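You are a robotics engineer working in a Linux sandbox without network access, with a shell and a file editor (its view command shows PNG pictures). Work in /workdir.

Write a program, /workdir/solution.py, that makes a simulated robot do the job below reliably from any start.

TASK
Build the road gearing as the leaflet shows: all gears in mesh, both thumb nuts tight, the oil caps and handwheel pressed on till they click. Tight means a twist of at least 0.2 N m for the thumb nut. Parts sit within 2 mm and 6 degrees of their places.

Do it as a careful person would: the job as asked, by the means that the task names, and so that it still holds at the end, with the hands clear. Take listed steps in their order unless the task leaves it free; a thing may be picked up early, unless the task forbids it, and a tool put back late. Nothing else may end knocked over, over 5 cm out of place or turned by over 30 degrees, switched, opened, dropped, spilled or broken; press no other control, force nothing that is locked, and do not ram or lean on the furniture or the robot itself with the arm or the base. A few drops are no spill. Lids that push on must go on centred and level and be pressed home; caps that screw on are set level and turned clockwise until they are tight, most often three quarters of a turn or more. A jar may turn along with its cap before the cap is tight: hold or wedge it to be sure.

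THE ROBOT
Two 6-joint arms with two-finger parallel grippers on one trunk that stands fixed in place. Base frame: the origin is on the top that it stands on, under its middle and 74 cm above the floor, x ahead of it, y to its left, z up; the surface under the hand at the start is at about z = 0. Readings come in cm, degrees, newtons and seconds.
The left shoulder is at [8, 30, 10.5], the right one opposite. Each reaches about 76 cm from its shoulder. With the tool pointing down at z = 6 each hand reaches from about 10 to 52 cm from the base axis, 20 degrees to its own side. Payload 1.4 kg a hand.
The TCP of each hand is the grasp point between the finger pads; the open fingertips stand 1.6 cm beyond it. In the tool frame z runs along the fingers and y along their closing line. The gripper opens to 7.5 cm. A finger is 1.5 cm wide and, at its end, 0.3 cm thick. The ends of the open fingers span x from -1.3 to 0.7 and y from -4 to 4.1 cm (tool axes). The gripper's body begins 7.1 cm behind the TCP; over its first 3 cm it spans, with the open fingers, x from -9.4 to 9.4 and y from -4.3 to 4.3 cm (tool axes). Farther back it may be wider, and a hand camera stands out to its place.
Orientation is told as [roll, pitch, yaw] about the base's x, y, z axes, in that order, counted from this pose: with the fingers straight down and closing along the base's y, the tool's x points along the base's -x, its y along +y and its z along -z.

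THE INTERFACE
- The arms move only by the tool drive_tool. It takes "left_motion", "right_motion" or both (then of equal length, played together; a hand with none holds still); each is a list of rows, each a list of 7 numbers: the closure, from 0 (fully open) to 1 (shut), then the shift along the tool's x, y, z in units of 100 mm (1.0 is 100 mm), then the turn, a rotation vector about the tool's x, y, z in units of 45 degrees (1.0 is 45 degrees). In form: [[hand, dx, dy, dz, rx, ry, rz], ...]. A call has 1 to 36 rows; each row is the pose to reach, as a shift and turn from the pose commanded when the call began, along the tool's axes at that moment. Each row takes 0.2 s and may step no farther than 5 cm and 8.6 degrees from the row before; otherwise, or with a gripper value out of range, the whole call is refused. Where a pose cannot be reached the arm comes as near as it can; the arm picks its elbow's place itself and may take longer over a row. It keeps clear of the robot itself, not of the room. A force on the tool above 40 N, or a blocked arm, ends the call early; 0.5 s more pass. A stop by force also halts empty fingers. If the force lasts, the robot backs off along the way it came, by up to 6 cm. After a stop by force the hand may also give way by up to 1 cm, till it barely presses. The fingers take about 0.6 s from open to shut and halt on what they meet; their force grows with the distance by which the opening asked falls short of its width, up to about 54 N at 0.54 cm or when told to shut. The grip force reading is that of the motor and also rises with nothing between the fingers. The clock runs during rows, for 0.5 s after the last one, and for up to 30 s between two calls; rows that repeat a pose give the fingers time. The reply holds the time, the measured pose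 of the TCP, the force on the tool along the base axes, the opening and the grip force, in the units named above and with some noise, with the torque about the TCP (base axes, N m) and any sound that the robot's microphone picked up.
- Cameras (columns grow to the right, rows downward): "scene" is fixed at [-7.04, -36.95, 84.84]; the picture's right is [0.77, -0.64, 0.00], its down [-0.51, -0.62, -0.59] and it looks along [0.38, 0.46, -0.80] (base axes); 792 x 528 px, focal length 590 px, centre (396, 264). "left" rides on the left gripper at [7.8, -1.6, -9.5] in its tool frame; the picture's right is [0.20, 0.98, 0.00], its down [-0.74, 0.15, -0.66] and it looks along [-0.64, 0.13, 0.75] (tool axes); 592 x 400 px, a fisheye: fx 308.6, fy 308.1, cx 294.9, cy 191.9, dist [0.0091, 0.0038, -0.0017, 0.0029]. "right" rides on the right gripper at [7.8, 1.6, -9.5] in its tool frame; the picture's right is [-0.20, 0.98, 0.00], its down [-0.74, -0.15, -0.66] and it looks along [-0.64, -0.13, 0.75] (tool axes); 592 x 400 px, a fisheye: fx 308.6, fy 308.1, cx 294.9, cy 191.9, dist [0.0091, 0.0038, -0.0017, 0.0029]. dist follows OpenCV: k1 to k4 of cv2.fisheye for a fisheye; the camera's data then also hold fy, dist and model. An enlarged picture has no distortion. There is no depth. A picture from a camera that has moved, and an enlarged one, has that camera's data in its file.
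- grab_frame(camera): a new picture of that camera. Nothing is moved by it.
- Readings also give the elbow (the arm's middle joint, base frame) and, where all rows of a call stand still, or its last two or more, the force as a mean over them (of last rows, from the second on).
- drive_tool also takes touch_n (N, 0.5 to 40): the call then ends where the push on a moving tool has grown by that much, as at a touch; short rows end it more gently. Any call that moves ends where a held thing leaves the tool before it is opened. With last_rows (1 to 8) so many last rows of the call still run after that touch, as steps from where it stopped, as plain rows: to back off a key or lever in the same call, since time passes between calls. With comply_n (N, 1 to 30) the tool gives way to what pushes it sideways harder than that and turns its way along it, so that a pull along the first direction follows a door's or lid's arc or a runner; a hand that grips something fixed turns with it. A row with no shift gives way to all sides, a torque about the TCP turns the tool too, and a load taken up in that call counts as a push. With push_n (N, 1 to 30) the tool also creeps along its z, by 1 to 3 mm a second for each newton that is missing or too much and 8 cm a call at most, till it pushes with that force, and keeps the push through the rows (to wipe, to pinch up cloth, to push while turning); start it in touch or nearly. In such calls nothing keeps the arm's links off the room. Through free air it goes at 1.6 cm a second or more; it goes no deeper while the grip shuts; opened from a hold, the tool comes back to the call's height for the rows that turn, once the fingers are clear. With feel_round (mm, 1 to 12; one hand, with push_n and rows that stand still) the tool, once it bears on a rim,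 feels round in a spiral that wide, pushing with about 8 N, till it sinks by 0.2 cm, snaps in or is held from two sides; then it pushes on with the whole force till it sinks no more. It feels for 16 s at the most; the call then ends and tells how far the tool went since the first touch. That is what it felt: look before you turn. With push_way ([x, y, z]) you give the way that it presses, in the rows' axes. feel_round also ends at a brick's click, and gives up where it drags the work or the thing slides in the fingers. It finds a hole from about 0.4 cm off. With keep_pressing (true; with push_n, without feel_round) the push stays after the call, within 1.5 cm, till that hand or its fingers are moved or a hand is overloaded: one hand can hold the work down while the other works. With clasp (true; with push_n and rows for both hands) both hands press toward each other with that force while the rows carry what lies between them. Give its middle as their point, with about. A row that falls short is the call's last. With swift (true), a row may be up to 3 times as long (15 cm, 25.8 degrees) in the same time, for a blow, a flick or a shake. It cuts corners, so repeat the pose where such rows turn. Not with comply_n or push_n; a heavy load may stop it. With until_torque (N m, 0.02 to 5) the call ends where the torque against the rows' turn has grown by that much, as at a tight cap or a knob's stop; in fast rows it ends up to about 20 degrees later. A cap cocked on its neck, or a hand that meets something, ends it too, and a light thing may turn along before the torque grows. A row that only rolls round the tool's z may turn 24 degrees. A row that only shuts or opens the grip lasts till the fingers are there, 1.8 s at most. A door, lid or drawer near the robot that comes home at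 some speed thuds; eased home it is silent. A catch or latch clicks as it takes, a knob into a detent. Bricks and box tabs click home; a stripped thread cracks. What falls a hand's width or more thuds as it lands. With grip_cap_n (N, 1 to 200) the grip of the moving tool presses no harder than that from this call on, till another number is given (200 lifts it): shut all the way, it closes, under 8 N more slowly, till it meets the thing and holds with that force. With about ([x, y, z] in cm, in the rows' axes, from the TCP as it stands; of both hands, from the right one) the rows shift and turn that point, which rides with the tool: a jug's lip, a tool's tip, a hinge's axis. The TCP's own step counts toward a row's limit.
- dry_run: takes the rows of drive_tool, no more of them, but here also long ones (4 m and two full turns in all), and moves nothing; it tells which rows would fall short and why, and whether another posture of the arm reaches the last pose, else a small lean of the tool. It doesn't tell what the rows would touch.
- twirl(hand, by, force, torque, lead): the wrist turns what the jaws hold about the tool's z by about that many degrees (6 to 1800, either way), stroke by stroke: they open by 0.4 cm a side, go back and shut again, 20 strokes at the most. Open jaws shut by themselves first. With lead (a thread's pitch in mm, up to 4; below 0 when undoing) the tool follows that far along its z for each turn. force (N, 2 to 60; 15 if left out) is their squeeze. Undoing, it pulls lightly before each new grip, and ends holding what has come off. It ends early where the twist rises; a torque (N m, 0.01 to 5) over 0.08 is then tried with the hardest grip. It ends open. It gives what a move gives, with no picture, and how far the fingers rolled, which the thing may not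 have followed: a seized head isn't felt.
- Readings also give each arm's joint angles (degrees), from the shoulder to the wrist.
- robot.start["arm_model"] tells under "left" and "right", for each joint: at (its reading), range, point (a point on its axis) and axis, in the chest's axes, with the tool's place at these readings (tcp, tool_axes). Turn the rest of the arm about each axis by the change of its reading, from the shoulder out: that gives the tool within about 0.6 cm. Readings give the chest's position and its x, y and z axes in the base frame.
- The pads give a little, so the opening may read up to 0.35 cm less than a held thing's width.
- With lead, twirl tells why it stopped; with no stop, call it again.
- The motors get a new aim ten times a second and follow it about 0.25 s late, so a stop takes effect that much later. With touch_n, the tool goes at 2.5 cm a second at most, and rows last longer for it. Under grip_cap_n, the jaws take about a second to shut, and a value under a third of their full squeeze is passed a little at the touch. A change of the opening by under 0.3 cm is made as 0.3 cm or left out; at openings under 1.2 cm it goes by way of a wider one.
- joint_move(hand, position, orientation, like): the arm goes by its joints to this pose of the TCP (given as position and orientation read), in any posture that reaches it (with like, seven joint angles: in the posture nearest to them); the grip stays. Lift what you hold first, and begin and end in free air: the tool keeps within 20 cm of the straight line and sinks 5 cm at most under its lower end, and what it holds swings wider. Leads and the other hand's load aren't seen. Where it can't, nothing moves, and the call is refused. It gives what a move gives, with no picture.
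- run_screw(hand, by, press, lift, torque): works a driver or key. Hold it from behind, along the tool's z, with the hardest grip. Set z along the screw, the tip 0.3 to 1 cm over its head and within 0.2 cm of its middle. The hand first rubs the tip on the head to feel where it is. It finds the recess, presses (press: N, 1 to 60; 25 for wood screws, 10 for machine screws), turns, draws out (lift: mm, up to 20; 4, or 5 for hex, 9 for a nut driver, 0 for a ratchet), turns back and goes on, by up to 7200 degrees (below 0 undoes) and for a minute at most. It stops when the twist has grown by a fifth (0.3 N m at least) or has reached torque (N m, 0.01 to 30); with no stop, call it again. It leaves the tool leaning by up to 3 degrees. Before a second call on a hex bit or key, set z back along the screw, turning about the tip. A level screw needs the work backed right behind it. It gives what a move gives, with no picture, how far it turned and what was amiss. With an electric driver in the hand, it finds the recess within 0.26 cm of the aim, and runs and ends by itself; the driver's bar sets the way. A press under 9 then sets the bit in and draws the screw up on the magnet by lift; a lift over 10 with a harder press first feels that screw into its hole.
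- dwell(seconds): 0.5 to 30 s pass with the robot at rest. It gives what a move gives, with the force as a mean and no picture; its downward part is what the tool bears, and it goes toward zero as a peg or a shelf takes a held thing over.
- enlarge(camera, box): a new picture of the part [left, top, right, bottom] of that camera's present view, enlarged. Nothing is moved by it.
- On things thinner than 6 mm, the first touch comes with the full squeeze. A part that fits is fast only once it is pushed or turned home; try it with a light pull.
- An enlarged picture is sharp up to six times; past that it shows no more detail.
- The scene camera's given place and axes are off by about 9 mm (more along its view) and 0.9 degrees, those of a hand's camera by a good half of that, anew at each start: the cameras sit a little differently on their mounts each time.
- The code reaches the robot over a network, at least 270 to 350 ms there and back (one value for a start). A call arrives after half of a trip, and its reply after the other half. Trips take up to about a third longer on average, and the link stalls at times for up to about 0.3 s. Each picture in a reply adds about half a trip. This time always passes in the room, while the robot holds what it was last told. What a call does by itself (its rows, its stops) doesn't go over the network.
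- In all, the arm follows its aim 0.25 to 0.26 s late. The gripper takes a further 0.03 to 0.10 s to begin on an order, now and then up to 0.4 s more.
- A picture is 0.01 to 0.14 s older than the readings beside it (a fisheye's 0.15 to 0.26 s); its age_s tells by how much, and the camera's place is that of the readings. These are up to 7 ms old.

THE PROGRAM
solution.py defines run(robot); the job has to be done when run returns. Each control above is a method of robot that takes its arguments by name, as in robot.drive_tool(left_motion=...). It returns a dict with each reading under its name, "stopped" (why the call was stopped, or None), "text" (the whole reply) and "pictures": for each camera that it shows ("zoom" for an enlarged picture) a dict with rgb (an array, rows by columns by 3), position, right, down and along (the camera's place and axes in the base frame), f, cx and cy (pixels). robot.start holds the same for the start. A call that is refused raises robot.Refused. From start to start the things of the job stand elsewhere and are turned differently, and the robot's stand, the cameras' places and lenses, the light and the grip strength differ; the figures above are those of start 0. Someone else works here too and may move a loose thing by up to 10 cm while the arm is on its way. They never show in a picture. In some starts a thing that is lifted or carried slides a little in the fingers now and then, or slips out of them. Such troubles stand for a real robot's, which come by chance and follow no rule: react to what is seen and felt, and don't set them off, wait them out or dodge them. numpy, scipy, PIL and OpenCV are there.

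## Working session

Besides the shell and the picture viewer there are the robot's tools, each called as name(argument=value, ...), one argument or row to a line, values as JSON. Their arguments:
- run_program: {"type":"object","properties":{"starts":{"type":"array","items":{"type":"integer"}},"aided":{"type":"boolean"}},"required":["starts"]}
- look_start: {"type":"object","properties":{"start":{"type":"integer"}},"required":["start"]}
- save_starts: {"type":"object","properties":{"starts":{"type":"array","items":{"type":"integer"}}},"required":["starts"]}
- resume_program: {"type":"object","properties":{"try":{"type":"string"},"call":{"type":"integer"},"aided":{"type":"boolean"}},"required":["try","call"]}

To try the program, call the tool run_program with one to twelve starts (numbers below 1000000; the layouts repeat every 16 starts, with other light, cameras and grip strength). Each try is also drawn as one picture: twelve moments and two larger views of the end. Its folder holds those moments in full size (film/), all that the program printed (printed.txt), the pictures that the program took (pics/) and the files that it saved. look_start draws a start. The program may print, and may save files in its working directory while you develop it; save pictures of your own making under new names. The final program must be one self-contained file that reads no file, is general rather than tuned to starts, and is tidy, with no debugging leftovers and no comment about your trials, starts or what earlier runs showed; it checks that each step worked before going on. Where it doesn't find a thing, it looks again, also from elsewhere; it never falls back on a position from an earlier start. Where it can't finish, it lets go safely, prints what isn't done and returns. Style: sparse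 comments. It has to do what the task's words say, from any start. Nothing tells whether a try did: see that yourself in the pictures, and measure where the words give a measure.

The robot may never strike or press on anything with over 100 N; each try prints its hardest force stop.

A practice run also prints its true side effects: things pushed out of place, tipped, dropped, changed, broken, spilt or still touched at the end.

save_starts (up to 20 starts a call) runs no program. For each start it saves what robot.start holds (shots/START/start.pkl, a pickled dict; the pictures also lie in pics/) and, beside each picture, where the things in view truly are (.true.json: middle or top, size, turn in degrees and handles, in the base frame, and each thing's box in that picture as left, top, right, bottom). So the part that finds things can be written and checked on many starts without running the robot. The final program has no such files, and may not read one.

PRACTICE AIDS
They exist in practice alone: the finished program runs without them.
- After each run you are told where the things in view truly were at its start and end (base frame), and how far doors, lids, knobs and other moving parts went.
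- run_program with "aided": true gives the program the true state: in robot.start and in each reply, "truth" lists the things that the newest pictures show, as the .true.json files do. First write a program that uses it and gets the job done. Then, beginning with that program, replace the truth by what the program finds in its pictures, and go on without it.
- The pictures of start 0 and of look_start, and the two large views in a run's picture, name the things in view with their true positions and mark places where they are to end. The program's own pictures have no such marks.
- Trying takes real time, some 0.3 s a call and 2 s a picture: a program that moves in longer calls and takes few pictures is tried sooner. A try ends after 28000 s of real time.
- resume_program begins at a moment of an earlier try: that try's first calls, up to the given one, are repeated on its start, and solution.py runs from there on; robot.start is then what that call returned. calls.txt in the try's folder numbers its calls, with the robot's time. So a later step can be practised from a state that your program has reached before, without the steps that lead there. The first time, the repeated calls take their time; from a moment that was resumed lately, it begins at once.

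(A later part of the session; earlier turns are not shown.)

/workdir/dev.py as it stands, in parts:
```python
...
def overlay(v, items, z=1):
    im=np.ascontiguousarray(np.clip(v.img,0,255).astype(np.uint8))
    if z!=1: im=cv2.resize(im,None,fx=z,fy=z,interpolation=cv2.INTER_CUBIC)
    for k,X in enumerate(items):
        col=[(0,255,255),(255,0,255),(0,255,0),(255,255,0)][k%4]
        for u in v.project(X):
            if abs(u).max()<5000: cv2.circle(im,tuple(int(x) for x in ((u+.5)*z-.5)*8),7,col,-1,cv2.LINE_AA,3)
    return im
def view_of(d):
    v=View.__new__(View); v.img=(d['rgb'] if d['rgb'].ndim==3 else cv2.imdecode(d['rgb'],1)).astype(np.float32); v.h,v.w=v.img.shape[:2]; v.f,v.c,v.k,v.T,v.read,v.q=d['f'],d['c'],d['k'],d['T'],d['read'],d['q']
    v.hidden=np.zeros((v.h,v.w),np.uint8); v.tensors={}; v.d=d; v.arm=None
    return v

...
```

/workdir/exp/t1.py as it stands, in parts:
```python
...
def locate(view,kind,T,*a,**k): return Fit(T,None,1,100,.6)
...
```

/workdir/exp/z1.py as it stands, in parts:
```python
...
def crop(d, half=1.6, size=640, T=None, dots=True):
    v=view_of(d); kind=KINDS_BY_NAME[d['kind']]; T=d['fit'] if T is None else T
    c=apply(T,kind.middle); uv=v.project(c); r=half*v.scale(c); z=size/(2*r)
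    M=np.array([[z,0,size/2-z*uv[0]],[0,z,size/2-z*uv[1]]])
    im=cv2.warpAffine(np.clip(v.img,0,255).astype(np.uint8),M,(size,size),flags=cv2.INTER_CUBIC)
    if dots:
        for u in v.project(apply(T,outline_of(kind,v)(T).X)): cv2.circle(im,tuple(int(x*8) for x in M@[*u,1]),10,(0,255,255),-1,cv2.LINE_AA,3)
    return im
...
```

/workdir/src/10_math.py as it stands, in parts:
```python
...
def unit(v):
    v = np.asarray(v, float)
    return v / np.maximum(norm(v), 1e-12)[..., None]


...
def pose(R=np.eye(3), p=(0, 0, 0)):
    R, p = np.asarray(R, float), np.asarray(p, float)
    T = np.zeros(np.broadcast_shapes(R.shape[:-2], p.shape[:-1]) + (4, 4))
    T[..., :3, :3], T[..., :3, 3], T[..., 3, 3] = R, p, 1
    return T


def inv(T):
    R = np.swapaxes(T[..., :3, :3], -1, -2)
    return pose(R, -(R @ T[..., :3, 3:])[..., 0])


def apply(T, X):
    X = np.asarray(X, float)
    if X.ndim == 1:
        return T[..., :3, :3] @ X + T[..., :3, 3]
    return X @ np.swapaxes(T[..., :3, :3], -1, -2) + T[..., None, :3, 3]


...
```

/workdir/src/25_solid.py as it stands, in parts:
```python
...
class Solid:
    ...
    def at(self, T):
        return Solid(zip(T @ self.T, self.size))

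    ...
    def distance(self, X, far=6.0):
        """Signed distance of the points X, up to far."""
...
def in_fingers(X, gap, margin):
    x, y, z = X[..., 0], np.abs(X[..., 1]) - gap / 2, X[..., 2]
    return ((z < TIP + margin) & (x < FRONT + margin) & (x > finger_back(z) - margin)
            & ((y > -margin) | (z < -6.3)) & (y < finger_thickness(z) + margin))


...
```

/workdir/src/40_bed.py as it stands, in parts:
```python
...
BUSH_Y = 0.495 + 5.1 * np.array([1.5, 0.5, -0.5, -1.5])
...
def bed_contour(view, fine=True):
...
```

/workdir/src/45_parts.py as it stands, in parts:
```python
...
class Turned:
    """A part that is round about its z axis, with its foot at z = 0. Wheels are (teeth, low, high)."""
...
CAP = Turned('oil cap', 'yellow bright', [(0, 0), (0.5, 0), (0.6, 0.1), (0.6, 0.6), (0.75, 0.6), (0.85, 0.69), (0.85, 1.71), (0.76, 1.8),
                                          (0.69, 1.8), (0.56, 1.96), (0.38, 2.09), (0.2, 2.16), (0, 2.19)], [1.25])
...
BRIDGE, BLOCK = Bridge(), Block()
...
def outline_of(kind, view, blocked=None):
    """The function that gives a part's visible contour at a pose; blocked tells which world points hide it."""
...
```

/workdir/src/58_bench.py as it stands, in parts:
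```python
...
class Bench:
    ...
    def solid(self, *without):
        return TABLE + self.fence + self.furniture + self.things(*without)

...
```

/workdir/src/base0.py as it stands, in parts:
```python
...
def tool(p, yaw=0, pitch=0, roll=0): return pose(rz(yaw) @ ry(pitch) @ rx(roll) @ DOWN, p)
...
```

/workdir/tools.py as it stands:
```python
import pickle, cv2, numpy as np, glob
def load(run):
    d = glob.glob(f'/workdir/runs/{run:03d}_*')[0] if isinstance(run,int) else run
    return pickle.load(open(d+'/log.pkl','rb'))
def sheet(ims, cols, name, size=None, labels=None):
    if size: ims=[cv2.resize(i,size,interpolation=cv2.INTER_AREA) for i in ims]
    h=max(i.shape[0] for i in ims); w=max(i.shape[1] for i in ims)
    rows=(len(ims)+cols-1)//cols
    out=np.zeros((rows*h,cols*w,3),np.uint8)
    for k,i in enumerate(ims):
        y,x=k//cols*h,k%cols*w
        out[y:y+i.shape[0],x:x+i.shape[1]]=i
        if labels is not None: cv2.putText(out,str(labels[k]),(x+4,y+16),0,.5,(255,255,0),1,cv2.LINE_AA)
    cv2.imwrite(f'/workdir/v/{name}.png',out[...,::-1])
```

```bash
cd /workdir && cat dev.py | head -70; cat exp/z1.py | head -30
```

```text
import glob as _g, pickle, time
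for _f in sorted(_g.glob('/workdir/src/[0-9]*.py')): exec(compile(open(_f).read(),_f,'exec'))
from tools import *
np.set_printoptions(precision=2, suppress=True, linewidth=170)
def read_pose(r,h):
    a=np.radians(r[h+'_orientation']); return pose(spin(EZ,a[2])@spin(EY,a[1])@spin(EX,a[0])@DOWN,r[h+'_position'])
def overlay(v, items, z=1):
    im=np.ascontiguousarray(np.clip(v.img,0,255).astype(np.uint8))
    if z!=1: im=cv2.resize(im,None,fx=z,fy=z,interpolation=cv2.INTER_CUBIC)
    for k,X in enumerate(items):
        col=[(0,255,255),(255,0,255),(0,255,0),(255,255,0)][k%4]
        for u in v.project(X):
            if abs(u).max()<5000: cv2.circle(im,tuple(int(x) for x in ((u+.5)*z-.5)*8),7,col,-1,cv2.LINE_AA,3)
    return im
def view_of(d):
    v=View.__new__(View); v.img=(d['rgb'] if d['rgb'].ndim==3 else cv2.imdecode(d['rgb'],1)).astype(np.float32); v.h,v.w=v.img.shape[:2]; v.f,v.c,v.k,v.T,v.read,v.q=d['f'],d['c'],d['k'],d['T'],d['read'],d['q']
    v.hidden=np.zeros((v.h,v.w),np.uint8); v.tensors={}; v.d=d; v.arm=None
    return v

KINDS_BY_NAME = {k.name: k for k in (AXLE, PINION, SHORT, TALL, DOUBLE, FINAL, PILLAR, NUT, CAP, WHEEL, BRIDGE)}
def log(*a): print(*[np.round(x, 2).tolist() if isinstance(x, (np.ndarray, float, np.floating)) else x for x in a])
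def note(*a): pass
def show(run, ids, name='a', cols=4, size=440):
    L=load(run); ims=[]
    for i in ids:
        d=L[i]; v=view_of(d); items=[]
        if d.get('fit') is not None: items=[apply(d['fit'],outline_of(KINDS_BY_NAME[d['kind']],v)(d['fit']).X)]
        im=overlay(v,items); ims.append(cv2.resize(im,(size,int(size*v.h/v.w)),interpolation=cv2.INTER_AREA))
    sheet(ims,cols,name,None,[f"{i} {L[i]['tag']} {L[i].get('score') or 0:.2f}" for i in ids])
import sys
from dev import *
def crop(d, half=1.6, size=640, T=None, dots=True):
    v=view_of(d); kind=KINDS_BY_NAME[d['kind']]; T=d['fit'] if T is None else T
    c=apply(T,kind.middle); uv=v.project(c); r=half*v.scale(c); z=size/(2*r)
    M=np.array([[z,0,size/2-z*uv[0]],[0,z,size/2-z*uv[1]]])
    im=cv2.warpAffine(np.clip(v.img,0,255).astype(np.uint8),M,(size,size),flags=cv2.INTER_CUBIC)
    if dots:
        for u in v.project(apply(T,outline_of(kind,v)(T).X)): cv2.circle(im,tuple(int(x*8) for x in M@[*u,1]),10,(0,255,255),-1,cv2.LINE_AA,3)
    return im
if __name__=='__main__':
    L=load('/workdir/runs/'+sys.argv[1]); ids=[int(x) for x in sys.argv[2].split()]
    sheet([crop(L[i],float(sys.argv[3]) if len(sys.argv)>3 else 1.6,int(sys.argv[4]) if len(sys.argv)>4 else 520) for i in ids],3,'a',None,[str(i) for i in ids])
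```

```bash
cd /workdir && cat > exp/b9.py <<'EOF'
import sys
from dev import *
BOSS=Turned('boss','green',[(0.62,0),(1.05,0),(1.05,0.68),(0.7,0.68),(0.62,0.6)],[])
ims=[];labs=[]
for run,ids in (('022_start10',[179,181,185,193]),('022_start7',[185,187,193,199]),('022_start0',[169,180,191])):
    L=load('/workdir/runs/'+run)
    for i in ids:
        d=L[i]; v=view_of(d); tool=v.T@inv(d['mount']); cap=CAP.solid.at(d['fit'])
        blocked=lambda X:(cap.distance(X,.05)<0.02)|in_fingers(apply(inv(tool),X),d['gap'],.08)
        y=BUSH_Y[1:][np.abs(BUSH_Y[1:]-d['fit'][1,3]).argmin()]
        T=pose(p=[0,y,8.6])
        f=locate(v,BOSS,T,[.35,.35,0,0,0,0],[.3,.3,.01,.001,.001,.001],blocked)
        print(run,i,(f.T-T)[:3,3],round(f.score,2),f.count,round(f.support,2),'cap foot',d['fit'][:3,3]-[0,y,0],'axis',d['fit'][:3,2],'eye',unit(v.T[:3,3]-T[:3,3]))
        im=overlay(v,[apply(T,outline_of(BOSS,v,blocked)(T).X),apply(f.T,outline_of(BOSS,v,blocked)(f.T).X),apply(d['fit'],outline_of(CAP,v)(d['fit']).X)])
        ims.append(cv2.resize(im,(440,440),interpolation=cv2.INTER_AREA)); labs.append(f'{run[4:]} {i}')
sheet(ims,4,'a',None,labs)
EOF
./py exp/b9.py
```

```text
022_start10 179 [-0.05  0.   -0.  ] 0.59 49 0.67 cap foot [-0.   -0.1  10.87] axis [ 0.01 -0.    1.  ] eye [-0.5   0.09  0.86]
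022_start10 181 [-0.04  0.   -0.  ] 0.59 41 0.67 cap foot [ 0.01 -0.26 10.36] axis [-0.   -0.01  1.  ] eye [-0.52  0.07  0.85]
022_start10 185 [-0.03 -0.   -0.  ] 0.56 40 0.7 cap foot [ 0.11 -0.37 10.23] axis [-0.01 -0.    1.  ] eye [-0.53  0.07  0.85]
022_start10 193 [-0.03 -0.   -0.  ] 0.57 40 0.68 cap foot [-0.06 -0.05 10.36] axis [ 0. -0.  1.] eye [-0.52  0.1   0.85]
022_start7 185 [-0.05  0.04  0.  ] 0.57 50 0.93 cap foot [ 0.04  0.19 10.7 ] axis [ 0. -0.  1.] eye [-0.36  0.13  0.92]
022_start7 187 [-0.05  0.07 -0.  ] 0.52 41 0.84 cap foot [ 0.09  0.14 10.34] axis [-0.01 -0.    1.  ] eye [-0.37  0.13  0.92]
022_start7 193 [-0.06  0.08  0.  ] 0.5 43 0.83 cap foot [ 0.18  0.43 10.35] axis [-0.01 -0.01  1.  ] eye [-0.36  0.14  0.92]
022_start7 199 [-0.    0.05 -0.  ] 0.5 33 0.7 cap foot [ 0.05  0.1  10.4 ] axis [-0.01 -0.    1.  ] eye [-0.37  0.12  0.92]
022_start0 169 [-0.39 -0.07 -0.  ] 0.61 38 0.75 cap foot [-0.27  0.   10.26] axis [0.02 0.01 1.  ] eye [-0.49  0.12  0.86]
022_start0 180 [-0.05  0.17 -0.  ] 0.55 21 0.84 cap foot [-0.07  0.05 10.5 ] axis [0.01 0.02 1.  ] eye [ 0.19 -0.06  0.98]
022_start0 191 [ 0.07 -0.04  0.  ] 0.35 9 0.6 cap foot [ 0.21  0.07 10.66] axis [-0. -0.  1.] eye [0.2  0.03 0.98]
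```

View /workdir/v/a.png

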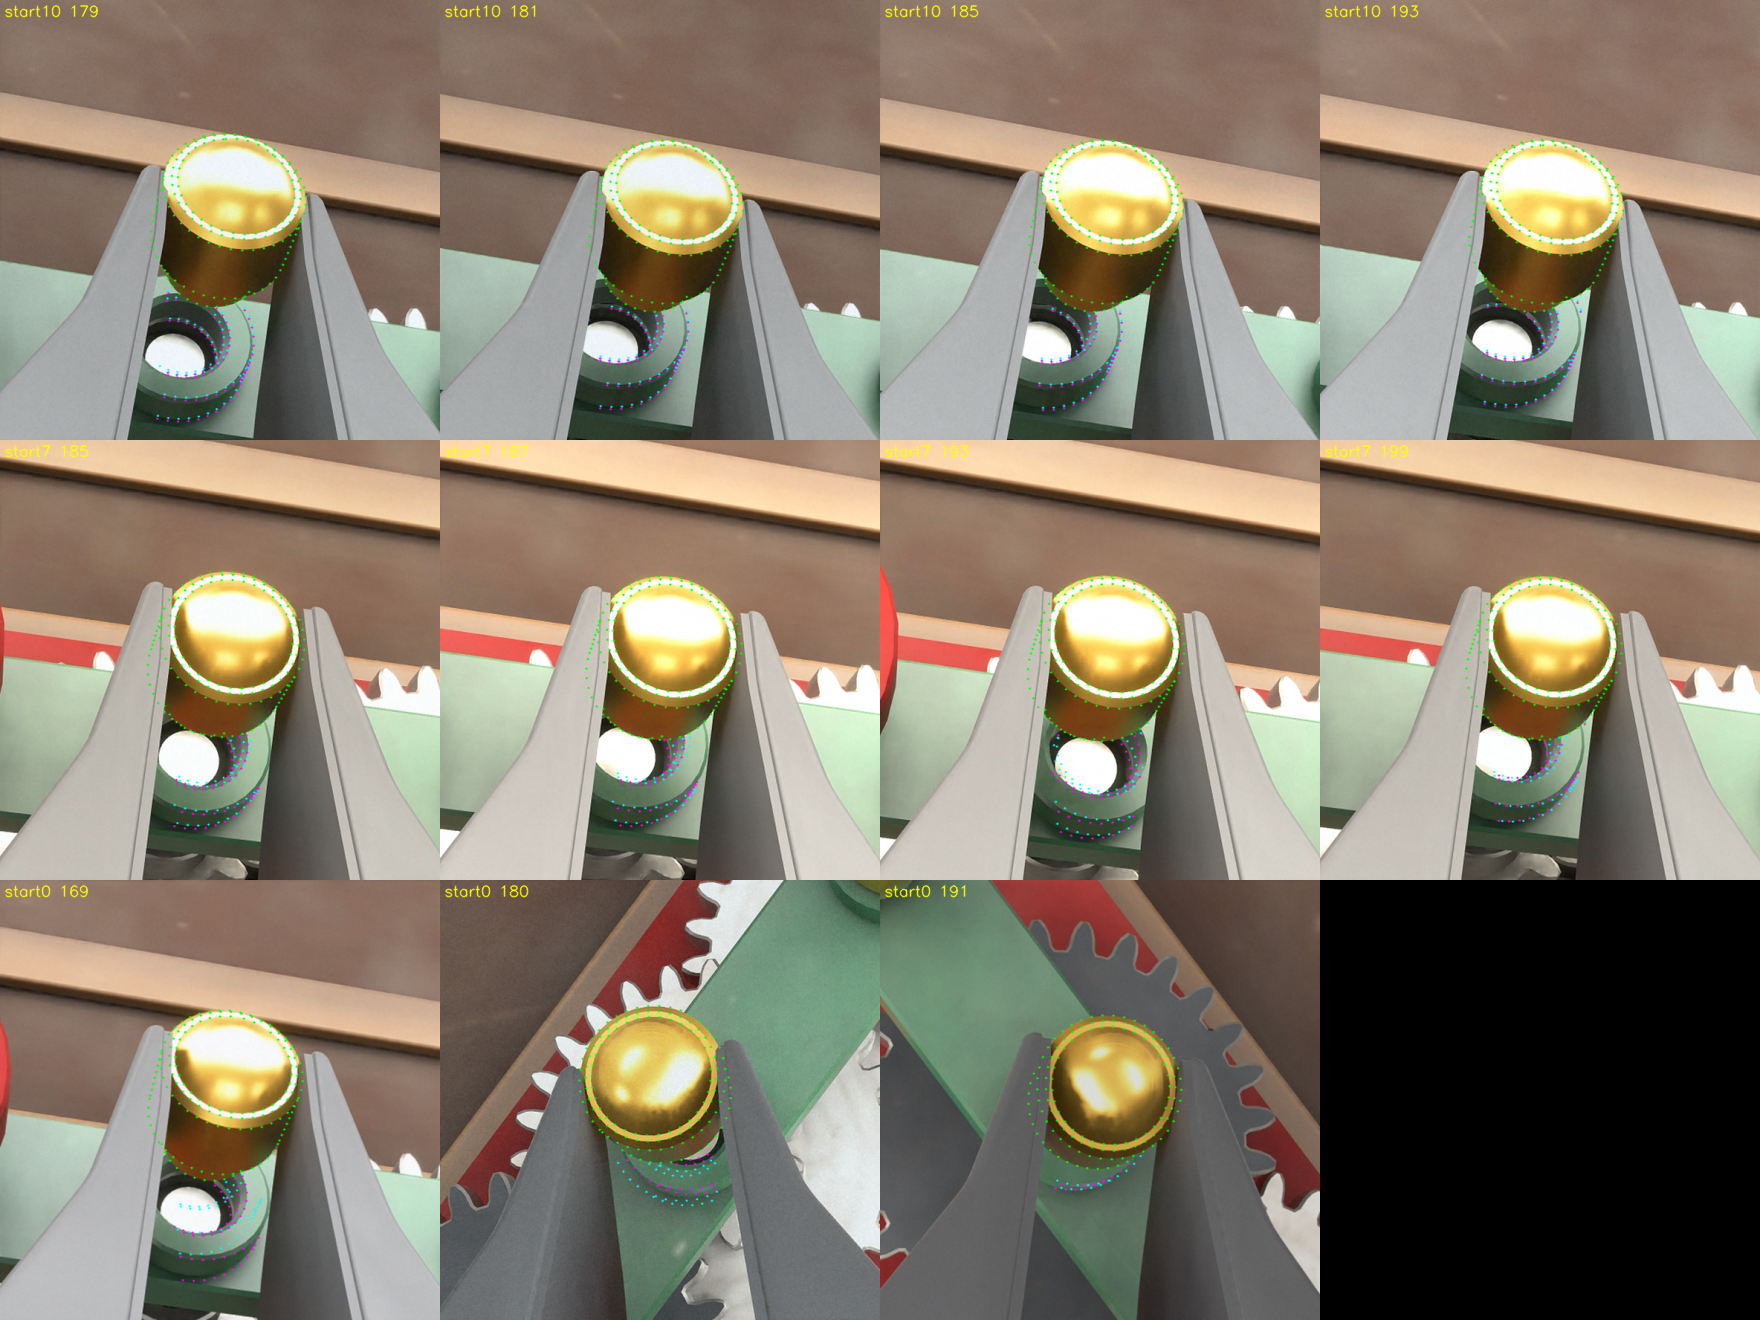

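```bash
cd /workdir && cat > exp/b10.py <<'EOF'
import sys
from dev import *
from exp.z1 import crop
ims=[];labs=[]
for run,ids in (('022_start10',[179,213]),('022_start7',[185]),('022_start0',[169,180,191])):
    L=load('/workdir/runs/'+run)
    for i in ids:
        d=L[i]; v=view_of(d); tool=v.T@inv(d['mount'])
        blocked=lambda X:in_fingers(apply(inv(tool),X),d['gap'],.05)
        f=locate(v,CAP,d['fit'],[.1,.1,.1,.05,.05,.05],[.4,.4,.4,.15,.15,.15],blocked,tool[:3,:3])
        h0,h1=inv(tool)@d['fit'],inv(tool)@f.T
        print(run,i,round(d['score'],2),round(f.score,2),f.count,round(f.support,2),'dfoot',(f.T-d['fit'])[:3,3],'axis',f.T[:3,2],'y in tool',apply(h0,[0,0,1.2])[1].round(2),h0[1,2].round(3),apply(h1,[0,0,1.2])[1].round(2),h1[1,2].round(3),'grip pt',apply(h1,[0,0,1.2]))
        d['rgb']=(255*(v.img/255)**.6).astype(np.uint8)
        ims.append(crop(d,1.4,580)); labs.append(f'{run[4:]} {i}')
sheet(ims,3,'a',None,labs)
EOF
./py exp/b10.py
```

```text
022_start10 179 0.69 0.68 121 0.91 dfoot [-0. -0.  0.] axis [ 0.01 -0.    1.  ] y in tool 0.01 -0.001 0.01 -0.002 grip pt [0.23 0.01 1.37]
022_start10 213 0.69 0.69 102 0.99 dfoot [ 0. -0.  0.] axis [-0. -0.  1.] y in tool 0.04 -0.001 0.04 -0.0 grip pt [-0.02  0.04  1.39]
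022_start7 185 0.73 0.73 101 0.98 dfoot [-0.  0.  0.] axis [ 0. -0.  1.] y in tool -0.01 0.001 -0.01 0.002 grip pt [-0.11 -0.01  1.31]
022_start0 169 0.7 0.7 100 0.93 dfoot [ 0. -0. -0.] axis [0.02 0.01 1.  ] y in tool -0.01 -0.01 -0.01 -0.012 grip pt [-0.12 -0.01  1.45]
022_start0 180 0.68 0.68 109 0.99 dfoot [-0.01 -0.01 -0.  ] axis [0.02 0.02 1.  ] y in tool 0.01 0.018 0.01 0.027 grip pt [0.18 0.01 1.43]
022_start0 191 0.72 0.72 95 1.0 dfoot [-0.  0. -0.] axis [-0. -0.  1.] y in tool -0.01 -0.005 -0.01 -0.007 grip pt [-0.05 -0.01  1.44]
```

View /workdir/v/a.png

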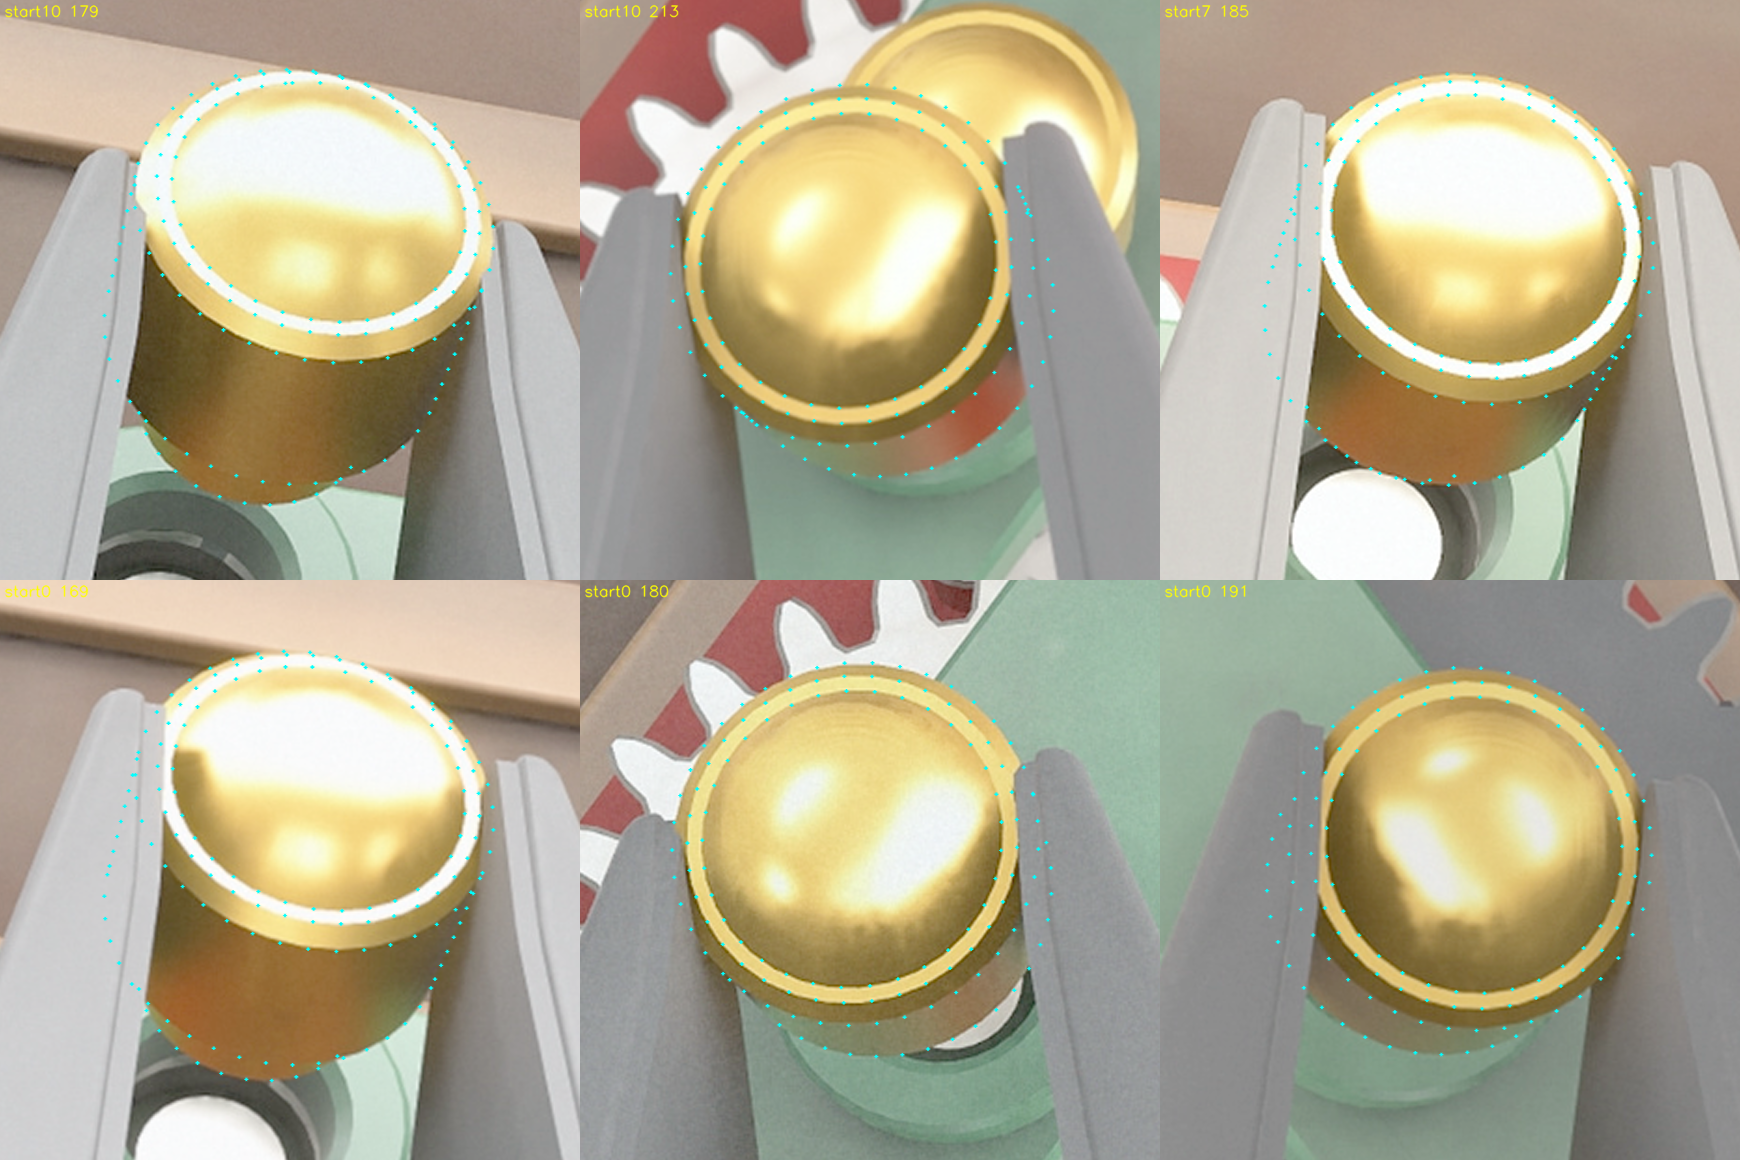

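```bash
cd /workdir
cat > exp/b11.py <<'EOF'
import sys
from dev import *
ims=[];labs=[]
for run,ids in (('022_start10',[178,199,212]),('022_start7',[184,202]),('022_start0',[168,170,179,190])):
    L=load('/workdir/runs/'+run)
    for i in ids:
        d=L[i]; v=view_of(d); T=pose(p=[0,0,7.8])
        im=overlay(v,[apply(T,outline_of(BRIDGE,v)(T).X),bed_contour(v)(np.eye(4)).X],1.5)
        ims.append(im[:500,140:760]); labs.append(f'{run[4:]} {i}')
sheet(ims,3,'a',None,labs)
EOF
./py exp/b11.py; for s in 0 7 10; do grep "^  bridge" runs/022_start$s/log.txt | awk '{printf "%s/%s ",$2,$3}' | cut -c1-500; echo; done
```

```text
36/0.77 92/0.54 222/0.64 223/0.66 186/0.64 192/0.67 74/0.63 92/0.65 94/0.72 50/0.62 206/0.64 199/0.65 85/0.37 88/0.37 164/0.58 137/0.65 44/0.53 118/0.6 139/0.61 128/0.61 17/0.57 46/0.46 114/0.57 112/0.56 

44/0.68 27/0.47 195/0.55 130/0.4 17/0.45 208/0.6 34/0.32 178/0.57 166/0.66 94/0.68 37/0.38 212/0.67 205/0.66 153/0.67 159/0.69 152/0.65 153/0.66 149/0.65 155/0.67 150/0.65 161/0.69 129/0.65 119/0.65 115/0.52 143/0.63 143/0.61 143/0.6 149/0.61 146/0.61 155/0.66 144/0.6 159/0.67 191/0.65 177/0.6 139/0.6 168/0.58 144/0.62 41/0.47 31/0.42 24/0.3 68/0.39 136/0.64 149/0.61 135/0.61 

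37/0.64 41/0.63 225/0.64 215/0.62 178/0.51 175/0.52 179/0.52 60/0.52 160/0.54 48/0.3 102/0.64 81/0.65 190/0.61 184/0.62 151/0.63 154/0.63 147/0.62 159/0.66 147/0.6 151/0.64 148/0.62 153/0.64 8/0.24 10/0.29 8/0.25 9/0.39 14/0.61 25/0.32 109/0.58 149/0.59 117/0.68 154/0.61 118/0.67 141/0.55 103/0.59 
```

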